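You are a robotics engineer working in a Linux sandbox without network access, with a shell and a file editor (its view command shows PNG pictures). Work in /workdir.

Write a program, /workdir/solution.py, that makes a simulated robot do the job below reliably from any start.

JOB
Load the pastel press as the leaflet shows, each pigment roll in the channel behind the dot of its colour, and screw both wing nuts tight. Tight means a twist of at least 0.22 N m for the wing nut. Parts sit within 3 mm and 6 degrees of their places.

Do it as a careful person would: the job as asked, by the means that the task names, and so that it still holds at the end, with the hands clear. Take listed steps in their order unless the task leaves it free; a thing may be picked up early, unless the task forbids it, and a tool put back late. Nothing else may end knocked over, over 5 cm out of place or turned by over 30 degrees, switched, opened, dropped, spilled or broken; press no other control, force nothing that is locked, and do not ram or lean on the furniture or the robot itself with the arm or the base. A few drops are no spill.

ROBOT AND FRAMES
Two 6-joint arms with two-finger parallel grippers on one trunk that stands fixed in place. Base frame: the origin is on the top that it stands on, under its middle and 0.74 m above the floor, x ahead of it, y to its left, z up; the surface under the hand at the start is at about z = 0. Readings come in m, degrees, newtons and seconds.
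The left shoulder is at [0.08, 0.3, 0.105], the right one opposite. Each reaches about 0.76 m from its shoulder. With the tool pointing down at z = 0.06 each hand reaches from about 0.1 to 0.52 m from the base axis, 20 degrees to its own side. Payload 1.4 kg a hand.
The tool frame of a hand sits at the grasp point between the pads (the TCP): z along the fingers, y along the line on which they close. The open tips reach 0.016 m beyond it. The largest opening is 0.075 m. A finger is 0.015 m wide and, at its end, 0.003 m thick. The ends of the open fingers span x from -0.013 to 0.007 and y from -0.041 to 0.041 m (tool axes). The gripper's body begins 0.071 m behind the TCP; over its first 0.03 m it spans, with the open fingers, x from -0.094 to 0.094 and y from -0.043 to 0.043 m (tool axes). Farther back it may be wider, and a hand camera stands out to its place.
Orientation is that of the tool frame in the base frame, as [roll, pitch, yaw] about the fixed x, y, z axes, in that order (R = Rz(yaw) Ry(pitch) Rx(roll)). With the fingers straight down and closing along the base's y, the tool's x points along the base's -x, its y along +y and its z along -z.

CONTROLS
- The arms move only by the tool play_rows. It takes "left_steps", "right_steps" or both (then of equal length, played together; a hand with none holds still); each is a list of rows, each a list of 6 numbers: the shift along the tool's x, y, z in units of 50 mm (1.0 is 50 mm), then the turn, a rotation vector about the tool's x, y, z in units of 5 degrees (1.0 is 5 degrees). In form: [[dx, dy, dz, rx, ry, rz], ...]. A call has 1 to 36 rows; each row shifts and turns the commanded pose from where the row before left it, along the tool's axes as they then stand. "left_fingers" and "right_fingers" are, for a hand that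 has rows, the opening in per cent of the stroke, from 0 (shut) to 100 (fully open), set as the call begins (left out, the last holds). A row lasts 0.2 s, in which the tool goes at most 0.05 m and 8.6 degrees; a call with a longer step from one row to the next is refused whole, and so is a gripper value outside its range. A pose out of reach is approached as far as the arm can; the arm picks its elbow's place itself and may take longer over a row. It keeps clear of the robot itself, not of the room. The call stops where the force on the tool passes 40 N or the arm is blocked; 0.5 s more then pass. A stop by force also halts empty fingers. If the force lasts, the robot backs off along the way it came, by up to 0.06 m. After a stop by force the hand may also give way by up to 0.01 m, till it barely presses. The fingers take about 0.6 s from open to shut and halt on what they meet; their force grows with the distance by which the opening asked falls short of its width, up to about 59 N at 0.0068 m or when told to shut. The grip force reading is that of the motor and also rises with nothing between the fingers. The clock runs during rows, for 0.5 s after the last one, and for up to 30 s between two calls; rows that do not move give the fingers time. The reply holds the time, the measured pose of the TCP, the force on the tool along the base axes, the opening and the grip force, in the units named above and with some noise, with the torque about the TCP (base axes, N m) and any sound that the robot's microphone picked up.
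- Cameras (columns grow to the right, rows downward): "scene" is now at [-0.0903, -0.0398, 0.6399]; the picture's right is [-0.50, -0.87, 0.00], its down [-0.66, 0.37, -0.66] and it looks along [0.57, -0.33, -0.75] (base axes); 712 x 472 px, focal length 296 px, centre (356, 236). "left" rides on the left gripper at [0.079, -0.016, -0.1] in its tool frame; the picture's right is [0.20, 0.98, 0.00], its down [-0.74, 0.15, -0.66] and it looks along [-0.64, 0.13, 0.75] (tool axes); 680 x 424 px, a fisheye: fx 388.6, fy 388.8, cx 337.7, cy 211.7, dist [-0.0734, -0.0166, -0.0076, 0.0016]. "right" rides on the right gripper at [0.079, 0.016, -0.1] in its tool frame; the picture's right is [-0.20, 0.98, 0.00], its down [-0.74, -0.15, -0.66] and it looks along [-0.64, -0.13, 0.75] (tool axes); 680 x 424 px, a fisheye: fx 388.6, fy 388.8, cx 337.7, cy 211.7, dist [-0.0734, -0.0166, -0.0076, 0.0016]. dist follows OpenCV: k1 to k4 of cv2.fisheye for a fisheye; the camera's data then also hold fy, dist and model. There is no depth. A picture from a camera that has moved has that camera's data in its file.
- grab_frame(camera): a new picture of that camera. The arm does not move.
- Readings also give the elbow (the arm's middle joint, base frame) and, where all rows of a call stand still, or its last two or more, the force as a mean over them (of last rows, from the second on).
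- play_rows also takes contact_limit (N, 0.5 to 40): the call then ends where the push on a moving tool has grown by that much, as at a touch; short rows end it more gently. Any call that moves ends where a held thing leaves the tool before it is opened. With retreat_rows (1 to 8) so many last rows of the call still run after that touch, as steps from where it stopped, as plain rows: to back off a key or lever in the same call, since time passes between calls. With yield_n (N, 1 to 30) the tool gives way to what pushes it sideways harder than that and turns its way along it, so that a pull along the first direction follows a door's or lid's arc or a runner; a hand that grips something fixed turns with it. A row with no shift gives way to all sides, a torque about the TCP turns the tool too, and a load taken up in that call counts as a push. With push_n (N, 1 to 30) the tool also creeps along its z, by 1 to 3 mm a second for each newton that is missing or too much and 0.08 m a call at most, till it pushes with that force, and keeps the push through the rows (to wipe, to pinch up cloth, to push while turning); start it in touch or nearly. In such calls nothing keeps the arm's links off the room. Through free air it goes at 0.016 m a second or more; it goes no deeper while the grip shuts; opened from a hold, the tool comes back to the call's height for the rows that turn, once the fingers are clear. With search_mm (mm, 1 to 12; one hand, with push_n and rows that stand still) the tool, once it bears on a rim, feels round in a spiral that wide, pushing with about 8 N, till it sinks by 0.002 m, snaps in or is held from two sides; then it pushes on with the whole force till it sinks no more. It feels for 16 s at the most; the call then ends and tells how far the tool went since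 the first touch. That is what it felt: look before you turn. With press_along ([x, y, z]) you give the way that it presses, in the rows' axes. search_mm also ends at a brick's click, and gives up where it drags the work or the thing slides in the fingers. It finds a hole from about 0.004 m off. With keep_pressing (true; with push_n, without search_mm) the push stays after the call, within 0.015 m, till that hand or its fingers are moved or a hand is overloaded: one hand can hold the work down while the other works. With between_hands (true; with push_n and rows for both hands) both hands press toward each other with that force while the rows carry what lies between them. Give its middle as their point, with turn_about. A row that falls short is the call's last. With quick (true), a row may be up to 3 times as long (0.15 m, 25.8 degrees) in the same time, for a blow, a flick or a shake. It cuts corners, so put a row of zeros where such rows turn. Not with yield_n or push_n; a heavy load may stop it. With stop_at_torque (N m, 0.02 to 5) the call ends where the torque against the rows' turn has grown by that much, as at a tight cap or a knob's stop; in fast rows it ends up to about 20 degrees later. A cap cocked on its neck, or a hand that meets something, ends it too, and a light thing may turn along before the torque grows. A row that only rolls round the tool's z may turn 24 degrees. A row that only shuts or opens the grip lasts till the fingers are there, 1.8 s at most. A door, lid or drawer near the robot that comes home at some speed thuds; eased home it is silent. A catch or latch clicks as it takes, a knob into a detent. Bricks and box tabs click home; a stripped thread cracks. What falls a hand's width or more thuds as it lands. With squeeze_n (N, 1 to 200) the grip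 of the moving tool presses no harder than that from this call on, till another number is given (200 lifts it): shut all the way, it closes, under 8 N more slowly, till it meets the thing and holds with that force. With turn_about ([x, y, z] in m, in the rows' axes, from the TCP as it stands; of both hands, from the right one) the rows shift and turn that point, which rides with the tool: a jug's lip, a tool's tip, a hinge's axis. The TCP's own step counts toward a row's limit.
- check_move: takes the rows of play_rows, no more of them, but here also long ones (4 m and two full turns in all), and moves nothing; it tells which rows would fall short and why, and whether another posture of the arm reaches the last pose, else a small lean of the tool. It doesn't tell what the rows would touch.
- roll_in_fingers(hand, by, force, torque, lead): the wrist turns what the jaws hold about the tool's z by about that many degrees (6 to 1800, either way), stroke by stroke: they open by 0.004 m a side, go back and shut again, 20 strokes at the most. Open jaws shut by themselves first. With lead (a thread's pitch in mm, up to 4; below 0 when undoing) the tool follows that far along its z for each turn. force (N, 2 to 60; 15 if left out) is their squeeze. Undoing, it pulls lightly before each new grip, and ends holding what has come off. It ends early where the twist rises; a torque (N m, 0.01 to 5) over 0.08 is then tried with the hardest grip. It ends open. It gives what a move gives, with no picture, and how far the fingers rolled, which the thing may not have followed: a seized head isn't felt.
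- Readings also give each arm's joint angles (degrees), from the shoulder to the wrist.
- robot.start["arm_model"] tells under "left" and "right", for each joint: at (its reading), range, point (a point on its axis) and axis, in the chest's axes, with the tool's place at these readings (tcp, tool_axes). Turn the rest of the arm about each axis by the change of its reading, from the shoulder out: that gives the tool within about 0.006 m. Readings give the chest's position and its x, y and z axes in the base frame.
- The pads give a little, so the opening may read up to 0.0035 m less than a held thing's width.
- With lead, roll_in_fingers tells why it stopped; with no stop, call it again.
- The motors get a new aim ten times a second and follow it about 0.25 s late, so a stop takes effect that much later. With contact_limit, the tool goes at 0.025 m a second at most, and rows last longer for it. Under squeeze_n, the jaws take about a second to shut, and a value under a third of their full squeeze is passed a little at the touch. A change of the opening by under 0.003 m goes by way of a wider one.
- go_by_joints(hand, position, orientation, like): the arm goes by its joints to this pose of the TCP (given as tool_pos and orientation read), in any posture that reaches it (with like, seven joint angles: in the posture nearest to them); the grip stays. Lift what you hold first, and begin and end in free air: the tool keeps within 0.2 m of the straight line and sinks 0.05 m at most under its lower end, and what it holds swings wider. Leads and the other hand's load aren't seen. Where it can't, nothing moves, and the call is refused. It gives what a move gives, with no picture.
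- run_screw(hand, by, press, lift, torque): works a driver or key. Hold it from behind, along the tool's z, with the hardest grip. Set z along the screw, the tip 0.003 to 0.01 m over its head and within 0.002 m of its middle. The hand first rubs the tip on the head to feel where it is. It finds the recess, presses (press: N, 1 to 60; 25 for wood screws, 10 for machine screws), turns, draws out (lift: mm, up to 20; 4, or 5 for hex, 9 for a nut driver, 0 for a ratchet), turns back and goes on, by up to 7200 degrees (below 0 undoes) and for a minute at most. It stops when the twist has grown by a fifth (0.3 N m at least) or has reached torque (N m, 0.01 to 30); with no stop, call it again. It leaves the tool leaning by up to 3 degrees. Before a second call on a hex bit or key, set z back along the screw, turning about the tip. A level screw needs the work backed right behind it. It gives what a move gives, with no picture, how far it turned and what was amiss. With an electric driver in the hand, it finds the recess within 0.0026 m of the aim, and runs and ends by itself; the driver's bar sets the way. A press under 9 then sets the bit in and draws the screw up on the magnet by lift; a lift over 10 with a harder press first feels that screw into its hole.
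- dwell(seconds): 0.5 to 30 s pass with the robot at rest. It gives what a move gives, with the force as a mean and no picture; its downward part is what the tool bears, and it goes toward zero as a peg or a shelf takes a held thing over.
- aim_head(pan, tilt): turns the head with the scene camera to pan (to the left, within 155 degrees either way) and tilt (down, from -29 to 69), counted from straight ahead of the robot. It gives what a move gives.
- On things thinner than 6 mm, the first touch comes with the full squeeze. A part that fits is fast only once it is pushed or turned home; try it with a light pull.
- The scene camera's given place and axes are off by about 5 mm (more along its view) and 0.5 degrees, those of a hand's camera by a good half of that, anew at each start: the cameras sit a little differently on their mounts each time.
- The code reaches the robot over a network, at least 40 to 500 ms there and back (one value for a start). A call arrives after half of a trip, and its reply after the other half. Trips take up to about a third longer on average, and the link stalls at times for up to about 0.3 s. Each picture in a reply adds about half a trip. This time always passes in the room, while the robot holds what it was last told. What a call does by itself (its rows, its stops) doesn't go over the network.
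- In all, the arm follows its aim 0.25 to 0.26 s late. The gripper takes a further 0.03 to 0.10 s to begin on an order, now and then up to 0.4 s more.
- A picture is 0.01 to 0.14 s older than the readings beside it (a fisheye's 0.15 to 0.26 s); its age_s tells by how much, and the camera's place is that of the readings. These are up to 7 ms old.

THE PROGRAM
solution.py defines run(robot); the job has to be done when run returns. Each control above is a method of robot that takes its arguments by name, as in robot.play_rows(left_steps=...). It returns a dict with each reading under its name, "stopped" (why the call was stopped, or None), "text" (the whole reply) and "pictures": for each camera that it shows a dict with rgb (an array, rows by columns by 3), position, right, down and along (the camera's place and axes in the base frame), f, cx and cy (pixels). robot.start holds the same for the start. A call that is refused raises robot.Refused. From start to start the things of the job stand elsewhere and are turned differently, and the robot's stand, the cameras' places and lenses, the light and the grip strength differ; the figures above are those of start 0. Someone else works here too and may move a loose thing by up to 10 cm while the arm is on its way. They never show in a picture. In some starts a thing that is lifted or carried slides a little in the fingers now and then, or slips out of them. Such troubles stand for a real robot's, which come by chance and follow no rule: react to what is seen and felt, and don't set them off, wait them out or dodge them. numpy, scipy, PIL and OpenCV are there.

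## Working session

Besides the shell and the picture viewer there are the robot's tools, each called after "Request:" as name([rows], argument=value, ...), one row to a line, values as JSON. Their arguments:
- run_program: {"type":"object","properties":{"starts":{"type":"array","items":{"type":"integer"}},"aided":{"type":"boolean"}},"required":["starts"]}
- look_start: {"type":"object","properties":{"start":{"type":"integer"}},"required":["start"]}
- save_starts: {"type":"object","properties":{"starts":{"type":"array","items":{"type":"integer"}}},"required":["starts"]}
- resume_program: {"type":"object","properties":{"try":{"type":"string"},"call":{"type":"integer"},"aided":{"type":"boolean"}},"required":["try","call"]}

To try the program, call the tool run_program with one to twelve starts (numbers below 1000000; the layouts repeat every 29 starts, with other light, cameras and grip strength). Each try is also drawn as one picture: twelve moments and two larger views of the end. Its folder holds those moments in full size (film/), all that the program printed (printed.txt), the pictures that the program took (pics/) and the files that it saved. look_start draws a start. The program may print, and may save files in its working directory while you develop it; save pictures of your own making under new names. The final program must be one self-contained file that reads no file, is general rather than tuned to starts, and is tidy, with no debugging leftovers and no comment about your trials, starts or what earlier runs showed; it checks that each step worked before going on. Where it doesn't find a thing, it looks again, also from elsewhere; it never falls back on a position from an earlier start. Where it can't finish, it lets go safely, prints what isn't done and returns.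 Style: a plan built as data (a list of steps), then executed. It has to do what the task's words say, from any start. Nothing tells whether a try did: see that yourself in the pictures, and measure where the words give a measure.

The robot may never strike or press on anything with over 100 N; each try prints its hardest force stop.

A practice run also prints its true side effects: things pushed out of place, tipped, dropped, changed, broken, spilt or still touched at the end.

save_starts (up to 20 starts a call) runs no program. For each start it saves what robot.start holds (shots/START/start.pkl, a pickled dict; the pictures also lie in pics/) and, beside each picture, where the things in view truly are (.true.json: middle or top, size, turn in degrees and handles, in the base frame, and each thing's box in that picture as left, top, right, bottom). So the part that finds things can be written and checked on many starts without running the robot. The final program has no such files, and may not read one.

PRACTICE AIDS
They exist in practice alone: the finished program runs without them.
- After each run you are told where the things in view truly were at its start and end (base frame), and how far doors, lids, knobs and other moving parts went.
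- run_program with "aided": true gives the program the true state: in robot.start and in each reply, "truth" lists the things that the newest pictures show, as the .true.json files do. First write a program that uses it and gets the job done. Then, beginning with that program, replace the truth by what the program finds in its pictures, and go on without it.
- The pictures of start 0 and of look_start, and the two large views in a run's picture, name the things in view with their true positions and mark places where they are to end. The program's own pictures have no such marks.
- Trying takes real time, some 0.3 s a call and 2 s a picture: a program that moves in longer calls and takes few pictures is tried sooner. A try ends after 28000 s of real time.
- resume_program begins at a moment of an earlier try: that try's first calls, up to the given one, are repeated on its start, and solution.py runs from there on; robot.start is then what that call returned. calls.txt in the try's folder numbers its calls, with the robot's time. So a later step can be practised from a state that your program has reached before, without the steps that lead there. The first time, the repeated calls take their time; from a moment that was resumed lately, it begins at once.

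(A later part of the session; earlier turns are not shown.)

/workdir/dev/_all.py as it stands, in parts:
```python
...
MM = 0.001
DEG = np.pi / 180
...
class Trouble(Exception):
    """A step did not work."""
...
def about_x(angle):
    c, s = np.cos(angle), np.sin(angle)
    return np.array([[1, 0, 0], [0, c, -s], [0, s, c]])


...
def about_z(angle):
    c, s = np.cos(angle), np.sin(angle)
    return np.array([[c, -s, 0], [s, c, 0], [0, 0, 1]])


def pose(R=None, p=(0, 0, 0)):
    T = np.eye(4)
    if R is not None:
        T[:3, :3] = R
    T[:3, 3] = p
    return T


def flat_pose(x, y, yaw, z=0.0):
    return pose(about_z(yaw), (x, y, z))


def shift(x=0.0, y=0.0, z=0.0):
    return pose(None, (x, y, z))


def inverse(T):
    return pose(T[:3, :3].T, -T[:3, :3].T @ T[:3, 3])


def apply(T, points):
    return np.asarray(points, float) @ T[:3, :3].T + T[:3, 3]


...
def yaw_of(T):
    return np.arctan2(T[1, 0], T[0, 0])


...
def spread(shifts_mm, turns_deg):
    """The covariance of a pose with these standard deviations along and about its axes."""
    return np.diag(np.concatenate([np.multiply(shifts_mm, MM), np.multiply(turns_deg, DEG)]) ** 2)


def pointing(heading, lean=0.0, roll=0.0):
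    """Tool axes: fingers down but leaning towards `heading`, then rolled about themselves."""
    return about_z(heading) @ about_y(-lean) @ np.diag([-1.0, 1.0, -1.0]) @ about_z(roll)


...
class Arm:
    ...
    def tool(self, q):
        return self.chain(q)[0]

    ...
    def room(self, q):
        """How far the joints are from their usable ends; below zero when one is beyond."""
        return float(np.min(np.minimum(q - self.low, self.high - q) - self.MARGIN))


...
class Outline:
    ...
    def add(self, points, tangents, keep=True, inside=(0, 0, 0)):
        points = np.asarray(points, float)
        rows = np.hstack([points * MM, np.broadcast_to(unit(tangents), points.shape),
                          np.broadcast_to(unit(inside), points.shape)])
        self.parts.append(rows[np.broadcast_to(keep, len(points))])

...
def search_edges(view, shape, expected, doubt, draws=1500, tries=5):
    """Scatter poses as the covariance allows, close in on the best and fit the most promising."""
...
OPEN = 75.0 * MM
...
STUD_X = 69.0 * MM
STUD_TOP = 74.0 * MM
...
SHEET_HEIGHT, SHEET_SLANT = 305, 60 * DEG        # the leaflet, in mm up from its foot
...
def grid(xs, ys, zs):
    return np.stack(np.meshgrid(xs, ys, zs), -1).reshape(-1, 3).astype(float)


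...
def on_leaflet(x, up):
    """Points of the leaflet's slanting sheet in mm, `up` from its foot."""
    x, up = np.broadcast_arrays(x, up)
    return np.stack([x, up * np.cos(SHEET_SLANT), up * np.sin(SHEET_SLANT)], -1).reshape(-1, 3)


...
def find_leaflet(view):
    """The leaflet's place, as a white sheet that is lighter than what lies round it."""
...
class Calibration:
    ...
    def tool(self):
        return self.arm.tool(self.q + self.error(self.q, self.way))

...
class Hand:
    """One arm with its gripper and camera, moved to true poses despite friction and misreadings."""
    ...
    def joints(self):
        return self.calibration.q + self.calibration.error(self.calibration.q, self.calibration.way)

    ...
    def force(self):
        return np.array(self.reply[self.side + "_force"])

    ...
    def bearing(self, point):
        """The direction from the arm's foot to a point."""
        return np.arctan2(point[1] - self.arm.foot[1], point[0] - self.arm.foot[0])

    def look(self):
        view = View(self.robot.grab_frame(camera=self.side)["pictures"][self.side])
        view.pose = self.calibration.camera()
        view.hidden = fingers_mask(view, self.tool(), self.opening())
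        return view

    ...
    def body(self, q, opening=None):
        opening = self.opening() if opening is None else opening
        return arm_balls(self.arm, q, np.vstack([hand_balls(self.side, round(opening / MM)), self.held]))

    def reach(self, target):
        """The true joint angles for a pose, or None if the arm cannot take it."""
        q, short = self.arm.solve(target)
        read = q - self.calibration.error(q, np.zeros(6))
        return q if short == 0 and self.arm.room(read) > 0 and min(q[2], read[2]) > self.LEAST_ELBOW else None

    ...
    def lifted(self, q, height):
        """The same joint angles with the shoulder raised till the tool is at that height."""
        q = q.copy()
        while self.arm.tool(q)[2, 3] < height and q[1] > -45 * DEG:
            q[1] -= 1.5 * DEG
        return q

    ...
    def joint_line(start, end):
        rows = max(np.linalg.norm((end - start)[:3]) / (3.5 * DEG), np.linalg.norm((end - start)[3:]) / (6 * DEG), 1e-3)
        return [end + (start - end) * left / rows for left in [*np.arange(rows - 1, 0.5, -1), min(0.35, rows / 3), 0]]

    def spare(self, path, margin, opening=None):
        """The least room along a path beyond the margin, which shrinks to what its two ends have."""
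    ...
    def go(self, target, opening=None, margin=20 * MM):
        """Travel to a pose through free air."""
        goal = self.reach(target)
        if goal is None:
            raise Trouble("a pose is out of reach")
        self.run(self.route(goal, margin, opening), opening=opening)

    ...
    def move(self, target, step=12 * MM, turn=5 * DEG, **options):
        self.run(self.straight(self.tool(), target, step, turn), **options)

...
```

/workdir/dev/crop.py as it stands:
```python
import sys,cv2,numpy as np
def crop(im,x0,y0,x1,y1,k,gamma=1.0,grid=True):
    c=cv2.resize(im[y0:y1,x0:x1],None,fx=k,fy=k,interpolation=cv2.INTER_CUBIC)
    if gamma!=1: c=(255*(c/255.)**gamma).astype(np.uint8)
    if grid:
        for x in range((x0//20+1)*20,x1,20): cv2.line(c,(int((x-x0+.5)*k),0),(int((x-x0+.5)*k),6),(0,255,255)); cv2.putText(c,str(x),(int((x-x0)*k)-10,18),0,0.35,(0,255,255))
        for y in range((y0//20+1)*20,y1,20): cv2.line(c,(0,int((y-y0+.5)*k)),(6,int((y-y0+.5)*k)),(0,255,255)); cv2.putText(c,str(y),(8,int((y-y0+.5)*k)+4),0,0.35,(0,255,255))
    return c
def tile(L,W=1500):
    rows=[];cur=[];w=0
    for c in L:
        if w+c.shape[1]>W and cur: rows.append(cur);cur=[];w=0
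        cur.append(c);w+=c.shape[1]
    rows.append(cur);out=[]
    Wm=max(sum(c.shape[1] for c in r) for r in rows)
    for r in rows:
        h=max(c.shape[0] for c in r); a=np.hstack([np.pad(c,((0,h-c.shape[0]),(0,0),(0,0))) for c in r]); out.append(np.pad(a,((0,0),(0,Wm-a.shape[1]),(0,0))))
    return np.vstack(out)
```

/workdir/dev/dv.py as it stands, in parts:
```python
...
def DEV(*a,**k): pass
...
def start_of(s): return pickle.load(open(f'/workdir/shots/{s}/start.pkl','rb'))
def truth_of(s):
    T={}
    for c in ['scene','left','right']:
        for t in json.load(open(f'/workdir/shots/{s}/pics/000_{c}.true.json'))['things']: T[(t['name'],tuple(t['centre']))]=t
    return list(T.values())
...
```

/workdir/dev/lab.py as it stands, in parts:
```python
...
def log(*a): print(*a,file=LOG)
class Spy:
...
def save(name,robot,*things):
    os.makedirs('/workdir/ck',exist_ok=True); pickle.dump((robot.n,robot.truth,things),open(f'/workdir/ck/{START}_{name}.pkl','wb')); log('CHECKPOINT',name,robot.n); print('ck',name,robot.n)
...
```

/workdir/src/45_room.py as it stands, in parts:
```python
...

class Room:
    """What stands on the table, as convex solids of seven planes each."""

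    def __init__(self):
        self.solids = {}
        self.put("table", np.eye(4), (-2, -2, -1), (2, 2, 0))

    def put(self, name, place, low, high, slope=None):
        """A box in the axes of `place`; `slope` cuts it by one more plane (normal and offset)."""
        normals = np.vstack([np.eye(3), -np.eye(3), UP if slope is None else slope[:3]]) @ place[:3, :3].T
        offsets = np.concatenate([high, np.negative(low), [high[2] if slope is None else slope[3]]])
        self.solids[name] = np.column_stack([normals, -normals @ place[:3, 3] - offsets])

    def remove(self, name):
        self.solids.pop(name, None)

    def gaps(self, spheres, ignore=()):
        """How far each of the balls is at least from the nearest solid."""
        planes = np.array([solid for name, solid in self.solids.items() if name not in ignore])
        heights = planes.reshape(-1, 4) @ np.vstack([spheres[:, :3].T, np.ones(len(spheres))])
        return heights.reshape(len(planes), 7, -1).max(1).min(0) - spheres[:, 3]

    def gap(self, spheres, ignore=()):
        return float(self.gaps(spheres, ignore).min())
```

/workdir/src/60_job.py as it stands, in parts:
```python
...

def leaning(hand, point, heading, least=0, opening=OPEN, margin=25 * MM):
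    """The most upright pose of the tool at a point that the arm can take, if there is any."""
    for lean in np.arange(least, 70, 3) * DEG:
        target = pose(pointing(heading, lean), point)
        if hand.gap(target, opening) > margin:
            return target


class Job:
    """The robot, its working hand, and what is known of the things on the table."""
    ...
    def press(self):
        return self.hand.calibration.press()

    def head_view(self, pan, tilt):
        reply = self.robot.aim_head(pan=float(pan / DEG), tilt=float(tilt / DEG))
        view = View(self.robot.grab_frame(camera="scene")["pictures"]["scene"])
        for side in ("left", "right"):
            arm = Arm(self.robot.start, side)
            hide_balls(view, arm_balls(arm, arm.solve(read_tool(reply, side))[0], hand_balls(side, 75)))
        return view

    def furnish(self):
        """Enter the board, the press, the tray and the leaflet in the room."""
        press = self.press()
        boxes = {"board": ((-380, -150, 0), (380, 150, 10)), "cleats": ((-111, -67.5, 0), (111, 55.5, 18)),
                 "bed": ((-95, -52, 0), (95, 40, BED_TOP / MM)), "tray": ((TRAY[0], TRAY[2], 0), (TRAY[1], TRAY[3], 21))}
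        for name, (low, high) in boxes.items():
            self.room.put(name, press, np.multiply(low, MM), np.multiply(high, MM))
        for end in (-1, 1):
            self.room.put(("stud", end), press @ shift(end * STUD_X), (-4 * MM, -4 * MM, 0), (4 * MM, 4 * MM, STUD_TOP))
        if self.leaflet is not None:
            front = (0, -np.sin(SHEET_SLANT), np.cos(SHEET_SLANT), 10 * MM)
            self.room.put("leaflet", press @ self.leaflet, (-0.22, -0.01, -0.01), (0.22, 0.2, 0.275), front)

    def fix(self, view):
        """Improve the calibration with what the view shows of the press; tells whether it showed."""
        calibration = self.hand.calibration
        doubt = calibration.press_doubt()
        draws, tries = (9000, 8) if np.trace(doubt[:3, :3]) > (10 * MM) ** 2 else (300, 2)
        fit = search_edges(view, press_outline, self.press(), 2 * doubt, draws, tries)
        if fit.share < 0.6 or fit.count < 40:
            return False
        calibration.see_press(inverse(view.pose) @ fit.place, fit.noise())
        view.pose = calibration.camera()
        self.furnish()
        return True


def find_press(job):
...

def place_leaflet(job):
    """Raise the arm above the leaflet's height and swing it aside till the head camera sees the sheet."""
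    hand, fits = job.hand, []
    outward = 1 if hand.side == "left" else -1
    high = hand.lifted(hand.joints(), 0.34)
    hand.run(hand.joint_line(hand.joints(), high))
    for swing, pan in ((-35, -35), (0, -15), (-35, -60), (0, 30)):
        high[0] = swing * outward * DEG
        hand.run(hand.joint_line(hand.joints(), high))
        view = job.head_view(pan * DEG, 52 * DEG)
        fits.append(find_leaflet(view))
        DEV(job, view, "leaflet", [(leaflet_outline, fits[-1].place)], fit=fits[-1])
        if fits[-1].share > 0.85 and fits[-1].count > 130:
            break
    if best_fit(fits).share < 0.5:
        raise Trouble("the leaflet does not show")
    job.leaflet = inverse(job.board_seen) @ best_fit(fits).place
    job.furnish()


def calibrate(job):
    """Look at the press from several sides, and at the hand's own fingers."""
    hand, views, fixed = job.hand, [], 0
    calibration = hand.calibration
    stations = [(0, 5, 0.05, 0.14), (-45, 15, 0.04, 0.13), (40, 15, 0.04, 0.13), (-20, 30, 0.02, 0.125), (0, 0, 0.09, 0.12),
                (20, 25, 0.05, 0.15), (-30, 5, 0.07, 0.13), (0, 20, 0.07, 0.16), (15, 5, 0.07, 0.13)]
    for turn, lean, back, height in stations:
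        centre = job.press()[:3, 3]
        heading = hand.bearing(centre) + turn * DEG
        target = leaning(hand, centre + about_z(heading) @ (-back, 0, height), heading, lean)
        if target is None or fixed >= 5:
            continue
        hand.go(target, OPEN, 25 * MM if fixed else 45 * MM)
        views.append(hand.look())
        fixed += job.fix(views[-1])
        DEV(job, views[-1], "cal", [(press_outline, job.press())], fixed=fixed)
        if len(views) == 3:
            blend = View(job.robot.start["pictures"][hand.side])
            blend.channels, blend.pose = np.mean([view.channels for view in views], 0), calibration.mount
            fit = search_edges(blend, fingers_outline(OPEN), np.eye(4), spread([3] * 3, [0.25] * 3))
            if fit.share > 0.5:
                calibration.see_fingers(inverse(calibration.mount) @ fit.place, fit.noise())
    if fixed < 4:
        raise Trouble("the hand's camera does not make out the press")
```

```bash
cd /workdir; python3 - <<'EOF'
p='/workdir/src/45_room.py'
s=open(p).read()
a=s.index('class Room:')
s=s[:a]+'''class Room:
    """What stands on the table, as boxes."""

    def __init__(self):
        self.boxes = {}
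        self.put("table", np.eye(4), (-2000, -2000, -1000), (2000, 2000, 0))

    def put(self, name, place, low, high):
        """Enter a box by two corners, in mm and in the axes of `place`."""
        self.boxes[name] = (inverse(place @ shift(*np.add(low, high) * MM / 2))[:3], np.subtract(high, low) * MM / 2)

    def remove(self, name):
        self.boxes.pop(name, None)

    def gaps(self, spheres, ignore=()):
        """How far each of the balls is from the nearest box."""
        frames, halves = (np.array(x) for x in zip(*(box for name, box in self.boxes.items() if name not in ignore)))
        beyond = np.abs(frames[..., :3] @ spheres[:, :3].T + frames[..., 3:]) - halves[..., None]
        distances = np.sqrt((np.maximum(beyond, 0) ** 2).sum(1)) + np.minimum(beyond.max(1), 0)
        return distances.min(0) - spheres[:, 3]

    def gap(self, spheres, ignore=()):
        return float(self.gaps(spheres, ignore).min())


'''
open(p,'w').write(s)
p='/workdir/src/60_job.py'
s=open(p).read()
a=s.index('        for name, (low, high) in boxes'); b=s.index('    def fix(')
s=s[:a]+'''        for name, corners in boxes.items():
            self.room.put(name, press, *corners)
        for end in (-1, 1):
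            self.room.put(("stud", end), press @ shift(end * STUD_X), (-4, -4, 0), (4, 4, STUD_TOP / MM))
        if self.leaflet is not None:
            self.room.put("sheet", press @ self.leaflet @ pose(about_x(SHEET_SLANT)), (-210, 0, -6), (210, SHEET_HEIGHT, 0))
            self.room.put("stand", press @ self.leaflet, (-210, 0, 0), (210, 193, 4))

'''+s[b:]
open(p,'w').write(s)
EOF
cd dev; cat > a.py <<'EOF'
from dv import *
class R: pass
for s in range(29):
    st=start_of(s); T={t['name']:t for t in truth_of(s)}; r=R(); r.start=st
    b=T.get('press work board',dict(centre=[.45,-.257],yaw=135)); B=flat_pose(*b['centre'][:2],b['yaw']*DEG); l=T['leaflet']; Lf=flat_pose(*l['centre'][:2],l['yaw']*DEG)@shift(y=-.0965)
    if B[1,3]>0: continue
    job=Job(r); job.hand=h=Hand(r,'right',job.room,B); job.leaflet=inverse(B)@Lf; job.furnish()
    only=[n for n in job.room.boxes if n not in('sheet','stand')]
    q0=h.joints(); hi=h.lifted(q0,.34)
    line=f"{s:2d} {min(job.room.gap(h.body(q),only) for q in h.joint_line(q0,hi))/MM:4.0f} corner r={np.linalg.norm(apply(Lf,(.21,0,0))[:2]-h.arm.foot):.2f} az={h.bearing(apply(Lf,(.21,0,0)))/DEG:3.0f}"
    if s==22: print(apply(inverse(Lf),h.tool()[:3,3]),T['leaflet'],[(a,round(min(job.room.gap(h.body(q),only) for q in h.joint_line(q0+np.eye(6)[0]*a*DEG,hi+np.eye(6)[0]*a*DEG))/MM)) for a in (0,-10,-20,-30)])
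    for d in (0,40,70):
        job.leaflet=inverse(B)@Lf@shift(-.21)@flat_pose(0,0,d/420)@shift(.21); job.furnish()
        P=apply(B,(-.069,0,.075)); t=leaning(h,P,h.bearing(P),10,margin=-.5); line+=f" || {job.room.gap(h.body(q0),only)/MM:4.0f}{h.gap(t,OPEN,only)/MM:4.0f}"
        for n in ('lower mould','steel-backed upper mould'):
            M=flat_pose(*T[n]['centre'][:2],T[n]['yaw']*DEG); g=[]
            for e in (-1,1):
                P=apply(M,(e*.069,0,.035)); 
                t=next((pose(pointing(h.bearing(P),l*DEG),P) for l in range(45,85) if h.reach(pose(pointing(h.bearing(P),l*DEG),P)) is not None),None)
                g.append((np.linalg.norm(P[:2]-h.arm.foot),h.gap(t,OPEN,only)/MM if t is not None else -99))
            line+=' (%3.0f %3.0f)'%tuple(x[1] for x in sorted(g))
    print(line)
EOF
python3 a.py
```

```text
 0   33 corner r=0.10 az=-10 ||   33  21 ( 23 -99) ( 20  11) ||   55  52 ( 54 -99) ( 51  42) ||   76  73 ( 76 -99) ( 72  50)
 1   46 corner r=0.13 az= -9 ||   45  39 ( 29  12) ( 27   4) ||   66  65 ( 56  44) ( 40  39) ||   83  83 ( 80  68) ( 40  63)
 2   49 corner r=0.13 az=-10 ||   48  42 ( 33  15) ( 55  46) ||   68  68 ( 60  48) ( 72  71) ||   85  85 ( 83  71) ( 88  88)
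 3   27 corner r=0.13 az= -7 ||   26  14 ( 13   4) ( -5 -15) ||   44  37 ( 37  27) ( 23  14) ||   58  55 ( 55  50) ( 45  37)
 4   35 corner r=0.20 az= -2 ||   32  23 (-11  -2) ( 48  38) ||   53  44 ( 20  24) ( 64  56) ||   68  62 ( 40  44) ( 75  69)
 5    9 corner r=0.16 az=  7 ||    7  -3 (-17 -38) (-21 -32) ||   28  22 ( 13  -6) (  3  -0) ||   44  39 ( 30  18) ( 26  21)
 6   54 corner r=0.10 az=-28 ||   54  50 ( 43  31) ( 47  36) ||   77  74 ( 75  63) ( 70  68) ||   99  96 ( 97  89) ( 89  92)
 7   28 corner r=0.16 az=  1 ||   25  16 ( 45  29) (-13 -30) ||   46  40 ( 59  48) ( 15   2) ||   62  59 ( 68  63) ( 40  28)
 8   67 corner r=0.16 az= -9 ||   65  54 ( 79  61) ( 56  22) ||   87  80 ( 95  85) ( 81  52) ||  103  99 (108 104) ( 99  76)
10   32 corner r=0.10 az=-17 ||   32  27 ( 22  10) ( 14  -4) ||   53  50 ( 50  43) ( 45  28) ||   74  70 ( 71  68) ( 66  54)
12   48 corner r=0.15 az= -8 ||   46  26 ( -3 -99) (  2  40) ||   66  53 ( 30 -99) ( 36  61) ||   79  73 ( 56 -99) ( 59  73)
13   47 corner r=0.14 az= -6 ||   45  21 ( 23  -9) (-27 -16) ||   66  50 ( 52  25) (  6  18) ||   80  71 ( 73  51) ( 32  44)
14   22 corner r=0.11 az= -1 ||   21   5 ( -7   3) ( 29  17) ||   40  36 ( 23  34) ( 45  41) ||   59  57 ( 49  58) ( 64  60)
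15   13 corner r=0.15 az=  7 ||   11 -15 (-34 -18) (-35 -43) ||   32  15 (  2  13) (-19  -9) ||   48  34 ( 23  33) (  8  17)
17   14 corner r=0.14 az= 10 ||   12   4 ( 26  15) (-10 -99) ||   33  27 ( 41  36) ( 16 -99) ||   48  48 ( 53  52) ( 38 -99)
18   81 corner r=0.14 az=-21 ||   80  58 ( 50 -99) ( 21  34) ||  101  89 ( 83 -99) ( 18  67) ||  119 111 (106 -99) ( 15  93)
20   27 corner r=0.15 az= -8 ||   26  11 ( -2 -99) (  5  10) ||   42  31 ( 23 -99) ( 28  31) ||   53  50 ( 43 -99) ( 45  49)
21   34 corner r=0.09 az=-16 ||   34  33 ( 32  20) ( 39  35) ||   60  60 ( 59  54) ( 65  61) ||   83  82 ( 82  79) ( 88  84)
[0.06 0.25 0.12] {'name': 'leaflet', 'centre': [0.281, -0.492, 0.133], 'size': [0.42, 0.193, 0.265], 'yaw': 129.0, 'tilt': 0, 'foot_top_z': [0.0, 0.265], 'box': [216, -45, 696, 588]} [(0, -15), (-10, 4), (-20, 30), (-30, 31)]
22  -15 corner r=0.17 az= 11 ||   21 -11 ( 11 -11) (-20 -33) ||    2  15 ( 29  15) (  5 -22) ||  -15  31 ( 43  31) ( 25   4)
23   70 corner r=0.15 az=-14 ||   69  61 ( 54  36) ( 42  50) ||   90  85 ( 81  68) ( 55  79) ||  105 105 (102  92) ( 64  99)
26   18 corner r=0.08 az=-15 ||   18  15 ( 15   7) ( 11  -3) ||   44  41 ( 41  38) ( 37  32) ||   68  64 ( 65  62) ( 60  58)
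27   59 corner r=0.14 az=-12 ||   58  34 ( 22   8) ( 61  45) ||   78  63 ( 53  41) ( 81  69) ||   93  85 ( 69  67) ( 96  91)
```

```bash
cd /workdir; python3 - <<'EOF'
p='/workdir/src/60_job.py'
s=open(p).read()
a=s.index('def place_leaflet'); b=s.index('def calibrate')
s=s[:a]+'''def perch(job, swing):
    """Lift the hand above everything and swing the arm towards the robot's middle."""
    hand, options = job.hand, []
    start, goal = hand.joints(), np.array([-swing if hand.side == "left" else swing, -18, 74, 82, 90, 0]) * DEG
    for dodge in np.array([0, -15, 15, -25, 25]) * DEG:
        low, high = np.append(start[0] + dodge, start[1:]), np.append(start[0] + dodge, goal[1:])
        path = [start] + hand.joint_line(start, low) + hand.joint_line(low, high) + hand.joint_line(high, goal)
        options.append((min(hand.spare(path, 30 * MM), 0) - abs(dodge) / (3 * DEG) * MM, dodge, path))
    hand.run(max(options)[2])


def see_leaflet(job, pan):
    """Search the head camera's picture for the leaflet; tells whether it showed beyond doubt."""
    view = job.head_view(pan, 52 * DEG)
    fit = find_leaflet(view)
    DEV(job, view, "leaflet", [(leaflet_outline, fit.place)], fit=fit)
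    if fit.share < 0.85 or fit.count < 80:
        return False
    job.leaflet = inverse(job.board_seen) @ fit.place
    job.furnish()
    return True


def locate_leaflet(job):
    see_leaflet(job, -35 * DEG)
    for swing, pan in ((35, -35), (0, -15), (35, -60), (0, 30)):
        perch(job, swing)
        if see_leaflet(job, pan * DEG):
            return
    if job.leaflet is None:
        raise Trouble("the leaflet does not show")


def sweep_gap(job):
    """The room between the leaflet and the upper arm as it reaches over the board's far end."""
    hand = job.hand
    bearings = [hand.bearing(apply(job.press(), (-0.2, y, 0))) for y in np.linspace(-0.15, 0.15, 5)]
    links = [hand.body(np.append(bearing, np.array([72, 35, 20, 90, 0]) * DEG))[:9] for bearing in bearings]
    return job.room.gap(np.vstack(links), [name for name in job.room.boxes if name != "sheet"])


def make_way(job):
    """Where the arm would brush the leaflet, slide its near end back; its middle moves under 4 cm."""
    hand, middle = job.hand, np.array([0, 0.0965, 0])
    first, sheet = apply(job.leaflet, middle), job.press() @ job.leaflet
    DEV(job, None, "sweep", gap=sweep_gap(job))
    if sweep_gap(job) > 12 * MM:
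        return
    back, near = yaw_of(sheet) + np.pi / 2, np.sign(apply(inverse(sheet), (*hand.arm.foot, 0))[0])
    options = []
    for x, lean, roll in grid((130, 100, 70), (15, 30), (-90, 90)):
        R = pointing(back, lean * DEG, roll * DEG)
        touch = pose(R, apply(sheet, on_leaflet(near * x, 65)[0] * MM) - R @ (0, 0, 0.016))
        line = [shift(*about_z(back) @ (depth * MM, 0, 0)) @ touch for depth in (-35, 18, 30, 41, 51)]
        room = min(hand.gap(line[0], 0), *(hand.gap(target, 0, ["sheet", "stand"]) for target in line))
        options.append((min(room, 22 * MM) + x * 1e-5, len(options), line))
    room, _, line = max(options)
    DEV(job, None, "push", options=[round(o[0] / MM) for o in options])
    if room < 10 * MM:
        raise Trouble("the leaflet is in the arm's way and out of its reach")
    hand.go(line[0], 0, 35 * MM)
    for target in line[1:]:
        hand.move(target, 5 * MM, free=False)
        view = job.head_view(np.arctan2(sheet[1, 3], sheet[0, 3]), 52 * DEG)
        fit = search_edges(view, leaflet_outline, job.board_seen @ job.leaflet, spread([10, 15, 1], [0.3, 0.3, 3]))
        job.leaflet = inverse(job.board_seen) @ fit.place
        job.furnish()
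        DEV(job, view, "pushed", [(leaflet_outline, fit.place)], fit=fit, gap=sweep_gap(job), moved=np.linalg.norm(apply(job.leaflet, middle) - first), F=hand.force())
        if sweep_gap(job) > 12 * MM or np.linalg.norm(apply(job.leaflet, middle) - first) > 29 * MM:
            break
    hand.move(line[0], free=False)
    perch(job, 35)
    see_leaflet(job, -35 * DEG)


'''+s[b:]
s=s.replace("opening=OPEN, margin=25 * MM):","opening=OPEN, margin=12 * MM):")
open(p,'w').write(s)
EOF
cat > solution.py <<'EOF'
import sys; sys.path.insert(0,'/workdir/dev')
from lab import *
def run(robot):
    job=Job(Spy(robot)); find_press(job); locate_leaflet(job); make_way(job); calibrate(job); hand=job.hand
    save('cal',job.robot,job,hand)
    b=hand.bearing(job.press()[:3,3]); foot=np.r_[hand.arm.foot,0]
    for az,r,z,lean in [(-10,.42,.17,10),(22,.42,.17,10),(5,.52,.17,20),(45,.28,.13,0),(10,.2,.13,0),(-35,.25,.13,0)]:
        h=b+az*DEG; T=leaning(hand,foot+about_z(h)@(r,0,z),h,lean,0)
        if T is None: log('skip',az,r); continue
        hand.go(T,0); v=hand.look(); job.fix(v); dv.DEV(job,v,'survey',lean=round(np.arccos(-T[2,2])/DEG))
EOF
cd dev; cat > a.py <<'EOF'
from dv import *
class R: pass
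for s in range(29):
    st=start_of(s); T={t['name']:t for t in truth_of(s)}; r=R(); r.start=st
    b=T.get('press work board',dict(centre=[.45,-.257],yaw=135)); B=flat_pose(*b['centre'][:2],b['yaw']*DEG); l=T['leaflet']; Lf=flat_pose(*l['centre'][:2],l['yaw']*DEG)@shift(y=-.0965)
    job=Job(r); job.hand=hand=Hand(r,'left' if B[1,3]>0 else 'right',job.room,B); job.leaflet=inverse(B)@Lf; job.furnish()
    if s==0: print(hand.arm.tool(np.array([0,72, 35, 20, 90, 0])*DEG), hand.arm.tool(np.array([0,-18,74,82,90,0])*DEG))
    sheet=Lf; back, near = yaw_of(sheet) + np.pi / 2, np.sign(apply(inverse(sheet), (*hand.arm.foot, 0))[0]); o=[]
    for x, lean, roll in grid((130, 100, 70), (15, 30), (-90, 90)):
        Rm = pointing(back, lean * DEG, roll * DEG)
        touch = pose(Rm, apply(sheet, on_leaflet(near * x, 65)[0] * MM) - Rm @ (0, 0, 0.016))
        line = [shift(*about_z(back) @ (depth * MM, 0, 0)) @ touch for depth in (-35, 18, 30, 41, 51)]
        o.append(round(min(hand.gap(line[0], 0), *(hand.gap(target, 0, ["sheet", "stand"]) for target in line))/MM))
    print(s,round(sweep_gap(job)/MM),o)
EOF
python3 a.py
```

```text
[[-0.6   0.    0.8   0.75]
 [ 0.    1.   -0.   -0.3 ]
 [-0.8   0.   -0.6  -0.01]
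 [ 0.    0.    0.    1.  ]] [[-0.74  0.    0.67  0.3 ]
 [ 0.    1.   -0.   -0.3 ]
 [-0.67  0.   -0.74  0.33]
 [ 0.    0.    0.    1.  ]]
0 -4 [29, -1000, 29, -1000, 29, -1000, 29, -1000, 29, -1000, 29, -1000]
1 -8 [29, -1000, 29, -1000, 29, -1000, 29, -1000, 29, -1000, 29, -1000]
2 -8 [29, -1000, 29, -1000, 29, -1000, 29, -1000, 29, -1000, 29, -1000]
3 -26 [29, -1000, 25, -1000, 19, -1000, 25, -1000, 22, -1000, 16, -1000]
4 -44 [29, -1000, 19, -1000, 9, -1000, -1000, -1000, -1000, -1000, -1000, -1000]
5 -43 [18, -1000, 10, -1000, 2, -1000, 10, -1000, 4, -1000, -3, -1000]
6 17 [29, -1000, 29, -1000, 29, -1000, 29, -1000, 29, -1000, 29, -1000]
7 -37 [29, -1000, 28, -1000, 20, -1000, 27, -1000, 21, -1000, 14, -1000]
8 -12 [29, -1000, 29, -1000, 29, -1000, 29, -1000, 29, -1000, 29, -1000]
9 403 [-1000, -1000, -1000, -1000, -1000, -1000, -1000, -1000, -1000, -1000, -1000, -1000]
10 -4 [26, -1000, 26, -1000, 25, -1000, 28, -1000, 27, -1000, 27, -1000]
11 409 [-1000, -1000, -1000, -1000, -1000, -1000, -1000, -1000, -1000, -1000, -1000, -1000]
12 -27 [29, -1000, 29, -1000, 29, -1000, 29, -1000, 29, -1000, 29, -1000]
13 -23 [29, -1000, 29, -1000, 29, -1000, 29, -1000, 29, -1000, 29, -1000]
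14 -18 [23, -1000, 22, -1000, 20, -1000, 24, -1000, 22, -1000, 19, -1000]
15 -45 [23, -1000, 16, -1000, 9, -1000, 15, -1000, 9, -1000, 3, -1000]
16 443 [-1000, -1000, -1000, -1000, -1000, -1000, -1000, -1000, -1000, -1000, -1000, -1000]
17 -44 [26, -1000, 20, -1000, 13, -1000, 20, -1000, 15, -1000, 9, -1000]
18 14 [29, -1000, 29, -1000, 29, -1000, 29, -1000, 29, -1000, 29, -1000]
19 272 [29, 29, 29, 29, 29, -1000, 29, 29, 29, 29, 29, -1000]
20 -35 [25, -1000, 18, -1000, 11, -1000, 17, -1000, 12, -1000, 5, -1000]
21 6 [29, -1000, 29, -1000, 29, -1000, 29, -1000, 29, -1000, 29, -1000]
22 -43 [12, -1000, 4, -1000, -5, -1000, 5, -1000, -1, -1000, -7, -1000]
23 3 [29, -1000, 29, -1000, 29, -1000, 29, -1000, 29, -1000, 29, -1000]
24 447 [-1000, -1000, -1000, -1000, -1000, -1000, -1000, -1000, -1000, -1000, -1000, -1000]
25 404 [-1000, -1000, -1000, -1000, -1000, -1000, -1000, -1000, -1000, -1000, -1000, -1000]
26 -5 [11, -1000, 11, -1000, 10, -1000, 14, -1000, 13, -1000, 12, -1000]
27 -9 [29, -1000, 29, -1000, 29, -1000, 29, -1000, 29, -1000, 29, -1000]
28 404 [-1000, -1000, -1000, -1000, -1000, -1000, -1000, -1000, -1000, -1000, -1000, -1000]
```

```bash
cd /workdir; sed -i 's/grid((130, 100, 70), (15, 30), (-90, 90))/grid((170, 140, 110), (15, 30), (-90, 90))/; s/np.array(\[72, 35, 20, 90, 0\])/np.array([68, 35, 20, 90, 0])/; s/if room < 10 \* MM:/if room < 5 * MM:/' src/60_job.py; python3 -c "
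print([(s,s+116) for s in range(29)])"
```

```text
[(0, 116), (1, 117), (2, 118), (3, 119), (4, 120), (5, 121), (6, 122), (7, 123), (8, 124), (9, 125), (10, 126), (11, 127), (12, 128), (13, 129), (14, 130), (15, 131), (16, 132), (17, 133), (18, 134), (19, 135), (20, 136), (21, 137), (22, 138), (23, 139), (24, 140), (25, 141), (26, 142), (27, 143), (28, 144)]
```

Request:
run_program(starts=[120,121,131,138,135,129,142,133,119,125], aided=true)

```text
start 120: the program ran to its end; ended at 103 s after 46 calls; force stops 0; side effects: none; picture: runs/021_start120/film.png
truly, at the start (base frame, m): lower mould middle [0.634, -0.453, 0.019], turned 49.0 degrees; steel-backed upper mould middle [0.605, -0.188, 0.019], turned -165.0 degrees; blue pigment roll middle [0.242, -0.098, 0.026], turned 135.0 degrees; yellow pigment roll middle [0.203, -0.059, 0.026], turned 135.0 degrees; red pigment roll middle [0.281, -0.136, 0.026], turned 135.0 degrees; wing nut middle [0.351, -0.045, 0.023], turned 135.0 degrees; wing nut middle [0.291, 0.016, 0.023], turned 135.0 degrees; press bed middle [0.455, -0.252, 0.042], turned 135.0 degrees; press work board middle [0.45, -0.257, 0.011], turned 135.0 degrees; leaflet middle [0.289, -0.535, 0.133], turned 122.0 degrees
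truly, at the end (base frame, m): lower mould middle [0.634, -0.453, 0.019], turned 49.0 degrees; steel-backed upper mould middle [0.605, -0.188, 0.019], turned -165.0 degrees; blue pigment roll middle [0.242, -0.098, 0.026], turned 135.0 degrees; yellow pigment roll middle [0.203, -0.059, 0.026], turned 135.0 degrees; red pigment roll middle [0.281, -0.136, 0.026], turned 135.0 degrees; wing nut middle [0.351, -0.045, 0.023], turned 135.0 degrees; wing nut middle [0.291, 0.016, 0.023], turned 135.0 degrees; leaflet middle [0.272, -0.547, 0.133], turned 127.0 degrees; press work board middle [0.45, -0.257, 0.011], turned 135.0 degrees; press bed middle [0.455, -0.252, 0.042], turned 135.0 degrees
ck cal 34

start 121: the program ran to its end; ended at 92 s after 46 calls; force stops 0; side effects: none; picture: runs/021_start121/film.png
truly, at the start (base frame, m): lower mould middle [0.771, -0.375, 0.019], turned -57.0 degrees; steel-backed upper mould middle [0.598, -0.501, 0.02], turned 25.0 degrees; blue pigment roll middle [0.242, -0.098, 0.026], turned 135.0 degrees; yellow pigment roll middle [0.203, -0.059, 0.026], turned 135.0 degrees; red pigment roll middle [0.281, -0.136, 0.026], turned 135.0 degrees; wing nut middle [0.337, -0.045, 0.023], turned 153.0 degrees; wing nut middle [0.274, 0.011, 0.023], turned -84.0 degrees; press bed middle [0.455, -0.252, 0.042], turned 135.0 degrees; press work board middle [0.45, -0.257, 0.011], turned 135.0 degrees; leaflet middle [0.275, -0.504, 0.133], turned 128.0 degrees
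truly, at the end (base frame, m): lower mould middle [0.771, -0.375, 0.019], turned -57.0 degrees; steel-backed upper mould middle [0.598, -0.501, 0.02], turned 25.0 degrees; blue pigment roll middle [0.242, -0.098, 0.026], turned 135.0 degrees; yellow pigment roll middle [0.203, -0.059, 0.026], turned 135.0 degrees; red pigment roll middle [0.281, -0.136, 0.026], turned 135.0 degrees; wing nut middle [0.337, -0.045, 0.023], turned 153.0 degrees; wing nut middle [0.274, 0.011, 0.023], turned -84.0 degrees; leaflet middle [0.261, -0.517, 0.133], turned 132.0 degrees; press work board middle [0.45, -0.257, 0.011], turned 135.0 degrees; press bed middle [0.455, -0.252, 0.042], turned 135.0 degrees
ck cal 34

start 131: the program ran to its end; ended at 105 s after 44 calls; force stops 0; side effects: none; picture: runs/021_start131/film.png
truly, at the start (base frame, m): lower mould middle [0.761, -0.409, 0.019], turned 74.0 degrees; steel-backed upper mould middle [0.61, -0.61, 0.02], turned -132.0 degrees; blue pigment roll middle [0.313, -0.168, 0.026], turned 135.0 degrees; yellow pigment roll middle [0.274, -0.129, 0.026], turned 135.0 degrees; red pigment roll middle [0.347, -0.171, 0.026], turned -138.0 degrees; wing nut middle [0.426, -0.094, 0.023], turned -26.0 degrees; wing nut middle [0.362, -0.055, 0.023], turned 135.0 degrees; press work board middle [0.521, -0.327, 0.011], turned 135.0 degrees; press bed middle [0.525, -0.323, 0.042], turned 135.0 degrees; leaflet middle [0.277, -0.504, 0.133], turned 131.0 degrees
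truly, at the end (base frame, m): lower mould middle [0.761, -0.409, 0.019], turned 74.0 degrees; steel-backed upper mould middle [0.61, -0.61, 0.02], turned -132.0 degrees; blue pigment roll middle [0.313, -0.168, 0.026], turned 135.0 degrees; yellow pigment roll middle [0.274, -0.129, 0.026], turned 135.0 degrees; red pigment roll middle [0.347, -0.171, 0.026], turned -138.0 degrees; wing nut middle [0.426, -0.094, 0.023], turned -26.0 degrees; wing nut middle [0.362, -0.055, 0.023], turned 135.0 degrees; leaflet middle [0.261, -0.522, 0.133], turned 137.0 degrees; press work board middle [0.521, -0.327, 0.011], turned 135.0 degrees; press bed middle [0.525, -0.323, 0.042], turned 135.0 degrees
ck cal 34

start 138: the program crashed; ended at 9 s after 5 calls; force stops 0; side effects: none; picture: runs/021_start138/film.png
truly, at the start (base frame, m): lower mould middle [0.618, -0.214, 0.019], turned -40.0 degrees; steel-backed upper mould middle [0.58, -0.518, 0.02], turned 139.0 degrees; blue pigment roll middle [0.242, -0.098, 0.026], turned 135.0 degrees; yellow pigment roll middle [0.203, -0.059, 0.026], turned 135.0 degrees; red pigment roll middle [0.281, -0.136, 0.026], turned 135.0 degrees; wing nut middle [0.351, -0.045, 0.023], turned 135.0 degrees; wing nut middle [0.291, 0.016, 0.023], turned 135.0 degrees; leaflet middle [0.281, -0.492, 0.133], turned 129.0 degrees
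truly, at the end (base frame, m): lower mould middle [0.618, -0.214, 0.019], turned -40.0 degrees; steel-backed upper mould middle [0.58, -0.518, 0.02], turned 139.0 degrees; blue pigment roll middle [0.242, -0.098, 0.026], turned 135.0 degrees; yellow pigment roll middle [0.203, -0.059, 0.026], turned 135.0 degrees; red pigment roll middle [0.281, -0.136, 0.026], turned 135.0 degrees; wing nut middle [0.351, -0.045, 0.023], turned 135.0 degrees; wing nut middle [0.291, 0.016, 0.023], turned 135.0 degrees; leaflet middle [0.281, -0.492, 0.133], turned 129.0 degrees
Traceback (most recent call last):
  File "solution.py", line 4, in run
    job=Job(Spy(robot)); find_press(job); locate_leaflet(job); make_way(job); calibrate(job); hand=job.hand
                                          ~~~~~~~~~~~~~~^^^^^
  File "/workdir/dev/_all.py", line 1183, in locate_leaflet
    perch(job, swing)
    ~~~~~^^^^^^^^^^^^
  File "/workdir/dev/_all.py", line 1165, in perch
    hand.run(max(options)[2])
    ~~~~~~~~^^^^^^^^^^^^^^^^^
  File "/workdir/dev/_all.py", line 1013, in run
    self._play(commands + [commands[-1]] * 2 + [rest + 0.2 * push * self.FRICTION], **options)
    ~~~~~~~~~~^^^^^^^^^^^^^^^^^^^^^^^^^^^^^^^^^^^^^^^^^^^^^^^^^^^^^^^^^^^^^^^^^^^^^^^^^^^^^^^^
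  File "/workdir/dev/_all.py", line 996, in _play
    self._take(self.robot.play_rows(**{self.side + "_steps": rows[first:first + 36]}, **options))
    ~~~~~~~~~~^^^^^^^^^^^^^^^^^^^^^^^^^^^^^^^^^^^^^^^^^^^^^^^^^^^^^^^^^^^^^^^^^^^^^^^^^^^^^^^^^^^
  File "/workdir/dev/_all.py", line 980, in _take
    raise Trouble(f"the arm stopped ({reply['stopped']})")
dv.Trouble: the arm stopped (stopped in row 9 (right hand): the arm was blocked; the commanded pose is now the measured one)

start 135: the program crashed; ended at 35 s after 16 calls; force stops 0; side effects: none; picture: runs/021_start135/film.png
truly, at the start (base frame, m): lower mould middle [0.723, 0.232, 0.019], turned 135.0 degrees; steel-backed upper mould middle [0.698, -0.031, 0.02], turned 13.0 degrees; blue pigment roll middle [0.19, 0.063, 0.026], turned 180.0 degrees; yellow pigment roll middle [0.135, 0.067, 0.026], turned 180.0 degrees; red pigment roll middle [0.244, 0.059, 0.026], turned -180.0 degrees; wing nut middle [0.23, 0.167, 0.023], turned 180.0 degrees; wing nut middle [0.145, 0.167, 0.023], turned 180.0 degrees; press bed middle [0.45, 0.093, 0.042], turned 180.0 degrees; press work board middle [0.45, 0.087, 0.011], turned 180.0 degrees; leaflet middle [0.254, -0.111, 0.14], turned 174.0 degrees
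truly, at the end (base frame, m): lower mould middle [0.723, 0.232, 0.019], turned 135.0 degrees; steel-backed upper mould middle [0.698, -0.031, 0.02], turned 13.0 degrees; blue pigment roll middle [0.19, 0.063, 0.026], turned 180.0 degrees; yellow pigment roll middle [0.135, 0.067, 0.026], turned 180.0 degrees; red pigment roll middle [0.244, 0.059, 0.026], turned -180.0 degrees; wing nut middle [0.23, 0.167, 0.023], turned 180.0 degrees; wing nut middle [0.145, 0.167, 0.023], turned 180.0 degrees; leaflet middle [0.254, -0.111, 0.14], turned 174.0 degrees; press work board middle [0.45, 0.087, 0.011], turned 180.0 degrees; press bed middle [0.45, 0.093, 0.042], turned 180.0 degrees
Traceback (most recent call last):
  File "solution.py", line 4, in run
    job=Job(Spy(robot)); find_press(job); locate_leaflet(job); make_way(job); calibrate(job); hand=job.hand
                                          ~~~~~~~~~~~~~~^^^^^
  File "/workdir/dev/_all.py", line 1187, in locate_leaflet
    raise Trouble("the leaflet does not show")
dv.Trouble: the leaflet does not show

start 129: the program ran to its end; ended at 111 s after 43 calls; force stops 0; side effects: none; picture: runs/021_start129/film.png
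truly, at the start (base frame, m): lower mould middle [0.645, -0.492, 0.019], turned 112.0 degrees; steel-backed upper mould middle [0.734, -0.618, 0.02], turned 52.0 degrees; blue pigment roll middle [0.313, -0.168, 0.026], turned 135.0 degrees; yellow pigment roll middle [0.274, -0.129, 0.026], turned 135.0 degrees; red pigment roll middle [0.374, -0.295, 0.018], turned 116.0 degrees; wing nut middle [0.422, -0.115, 0.023], turned 135.0 degrees; wing nut middle [0.375, -0.069, 0.023], turned -81.0 degrees; press work board middle [0.521, -0.327, 0.011], turned 135.0 degrees; press bed middle [0.525, -0.323, 0.042], turned 135.0 degrees; leaflet middle [0.286, -0.531, 0.133], turned 136.0 degrees
truly, at the end (base frame, m): lower mould middle [0.645, -0.492, 0.019], turned 112.0 degrees; steel-backed upper mould middle [0.734, -0.618, 0.02], turned 52.0 degrees; blue pigment roll middle [0.313, -0.168, 0.026], turned 135.0 degrees; yellow pigment roll middle [0.274, -0.129, 0.026], turned 135.0 degrees; red pigment roll middle [0.374, -0.295, 0.018], turned 116.0 degrees; wing nut middle [0.422, -0.115, 0.023], turned 135.0 degrees; wing nut middle [0.375, -0.069, 0.023], turned -81.0 degrees; leaflet middle [0.281, -0.538, 0.133], turned 138.0 degrees; press work board middle [0.521, -0.327, 0.011], turned 135.0 degrees; press bed middle [0.525, -0.323, 0.042], turned 135.0 degrees
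ck cal 31

start 142: the program ran to its end; ended at 104 s after 46 calls; force stops 0; side effects: none; picture: runs/021_start142/film.png
truly, at the start (base frame, m): lower mould middle [0.755, -0.467, 0.019], turned -96.0 degrees; steel-backed upper mould middle [0.618, -0.598, 0.02], turned 106.0 degrees; blue pigment roll middle [0.242, -0.168, 0.026], turned 135.0 degrees; yellow pigment roll middle [0.203, -0.129, 0.026], turned 135.0 degrees; red pigment roll middle [0.281, -0.207, 0.026], turned 135.0 degrees; wing nut middle [0.351, -0.115, 0.023], turned 135.0 degrees; wing nut middle [0.291, -0.055, 0.023], turned 135.0 degrees; press bed middle [0.455, -0.323, 0.042], turned 135.0 degrees; press work board middle [0.45, -0.327, 0.011], turned 135.0 degrees; leaflet middle [0.208, -0.539, 0.133], turned 133.0 degrees
truly, at the end (base frame, m): lower mould middle [0.755, -0.467, 0.019], turned -96.0 degrees; steel-backed upper mould middle [0.618, -0.598, 0.02], turned 106.0 degrees; blue pigment roll middle [0.242, -0.168, 0.026], turned 135.0 degrees; yellow pigment roll middle [0.203, -0.129, 0.026], turned 135.0 degrees; red pigment roll middle [0.281, -0.207, 0.026], turned 135.0 degrees; wing nut middle [0.351, -0.115, 0.023], turned 135.0 degrees; wing nut middle [0.291, -0.055, 0.023], turned 135.0 degrees; leaflet middle [0.202, -0.551, 0.133], turned 135.0 degrees; press work board middle [0.45, -0.327, 0.011], turned 135.0 degrees; press bed middle [0.455, -0.323, 0.042], turned 135.0 degrees
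ck cal 34

start 133: the program ran to its end; ended at 90 s after 43 calls; force stops 0; side effects: none; picture: runs/021_start133/film.png
truly, at the start (base frame, m): lower mould middle [0.568, -0.166, 0.019], turned -179.0 degrees; steel-backed upper mould middle [0.762, -0.379, 0.02], turned 161.0 degrees; blue pigment roll middle [0.242, -0.098, 0.026], turned 135.0 degrees; yellow pigment roll middle [0.203, -0.059, 0.026], turned 135.0 degrees; red pigment roll middle [0.281, -0.136, 0.026], turned 135.0 degrees; wing nut middle [0.351, -0.045, 0.023], turned 135.0 degrees; wing nut middle [0.279, 0.006, 0.023], turned -109.0 degrees; press bed middle [0.455, -0.252, 0.042], turned 135.0 degrees; press work board middle [0.45, -0.257, 0.011], turned 135.0 degrees; leaflet middle [0.287, -0.489, 0.133], turned 138.0 degrees
truly, at the end (base frame, m): lower mould middle [0.568, -0.166, 0.019], turned -179.0 degrees; steel-backed upper mould middle [0.762, -0.379, 0.02], turned 161.0 degrees; blue pigment roll middle [0.242, -0.098, 0.026], turned 135.0 degrees; yellow pigment roll middle [0.203, -0.059, 0.026], turned 135.0 degrees; red pigment roll middle [0.281, -0.136, 0.026], turned 135.0 degrees; wing nut middle [0.351, -0.045, 0.023], turned 135.0 degrees; wing nut middle [0.279, 0.006, 0.023], turned -109.0 degrees; leaflet middle [0.273, -0.514, 0.133], turned 144.0 degrees; press work board middle [0.45, -0.257, 0.011], turned 135.0 degrees; press bed middle [0.455, -0.252, 0.042], turned 135.0 degrees
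ck cal 31

start 119: the program ran to its end; ended at 94 s after 43 calls; force stops 0; side effects: none; picture: runs/021_start119/film.png
truly, at the start (base frame, m): lower mould middle [0.725, -0.407, 0.019], turned 161.0 degrees; steel-backed upper mould middle [0.665, -0.58, 0.02], turned 164.0 degrees; blue pigment roll middle [0.242, -0.168, 0.026], turned 135.0 degrees; yellow pigment roll middle [0.203, -0.129, 0.026], turned 135.0 degrees; red pigment roll middle [0.281, -0.207, 0.026], turned 135.0 degrees; wing nut middle [0.345, -0.132, 0.023], turned -37.0 degrees; wing nut middle [0.291, -0.055, 0.023], turned 135.0 degrees; press bed middle [0.455, -0.323, 0.042], turned 135.0 degrees; press work board middle [0.45, -0.327, 0.011], turned 135.0 degrees; leaflet middle [0.232, -0.544, 0.133], turned 125.0 degrees
truly, at the end (base frame, m): lower mould middle [0.725, -0.407, 0.019], turned 161.0 degrees; steel-backed upper mould middle [0.665, -0.58, 0.02], turned 164.0 degrees; blue pigment roll middle [0.242, -0.168, 0.026], turned 135.0 degrees; yellow pigment roll middle [0.203, -0.129, 0.026], turned 135.0 degrees; red pigment roll middle [0.281, -0.207, 0.026], turned 135.0 degrees; wing nut middle [0.345, -0.132, 0.023], turned -37.0 degrees; wing nut middle [0.291, -0.055, 0.023], turned 135.0 degrees; leaflet middle [0.219, -0.557, 0.133], turned 129.0 degrees; press work board middle [0.45, -0.327, 0.011], turned 135.0 degrees; press bed middle [0.455, -0.323, 0.042], turned 135.0 degrees
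ck cal 31

start 125: the program ran to its end; ended at 67 s after 29 calls; force stops 0; side effects: none; picture: runs/021_start125/film.png
truly, at the start (base frame, m): lower mould middle [0.689, 0.258, 0.017], turned -147.0 degrees; steel-backed upper mould middle [0.752, 0.02, 0.02], turned 149.0 degrees; blue pigment roll middle [0.29, 0.052, 0.026], turned 180.0 degrees; yellow pigment roll middle [0.235, 0.052, 0.026], turned 180.0 degrees; red pigment roll middle [0.345, 0.052, 0.026], turned 180.0 degrees; wing nut middle [0.33, 0.167, 0.023], turned 180.0 degrees; wing nut middle [0.245, 0.167, 0.023], turned 180.0 degrees; leaflet middle [0.556, -0.218, 0.133], turned 171.0 degrees; press bed middle [0.55, 0.093, 0.042], turned 180.0 degrees; press work board middle [0.55, 0.087, 0.011], turned 180.0 degrees
truly, at the end (base frame, m): lower mould middle [0.689, 0.258, 0.017], turned -147.0 degrees; steel-backed upper mould middle [0.752, 0.02, 0.02], turned 149.0 degrees; blue pigment roll middle [0.29, 0.052, 0.026], turned 180.0 degrees; yellow pigment roll middle [0.235, 0.052, 0.026], turned 180.0 degrees; red pigment roll middle [0.345, 0.052, 0.026], turned 180.0 degrees; wing nut middle [0.33, 0.167, 0.023], turned 180.0 degrees; wing nut middle [0.245, 0.167, 0.023], turned 180.0 degrees; leaflet middle [0.556, -0.218, 0.133], turned 171.0 degrees; press work board middle [0.55, 0.087, 0.011], turned 180.0 degrees; press bed middle [0.55, 0.093, 0.042], turned 180.0 degrees
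ck cal 17
```

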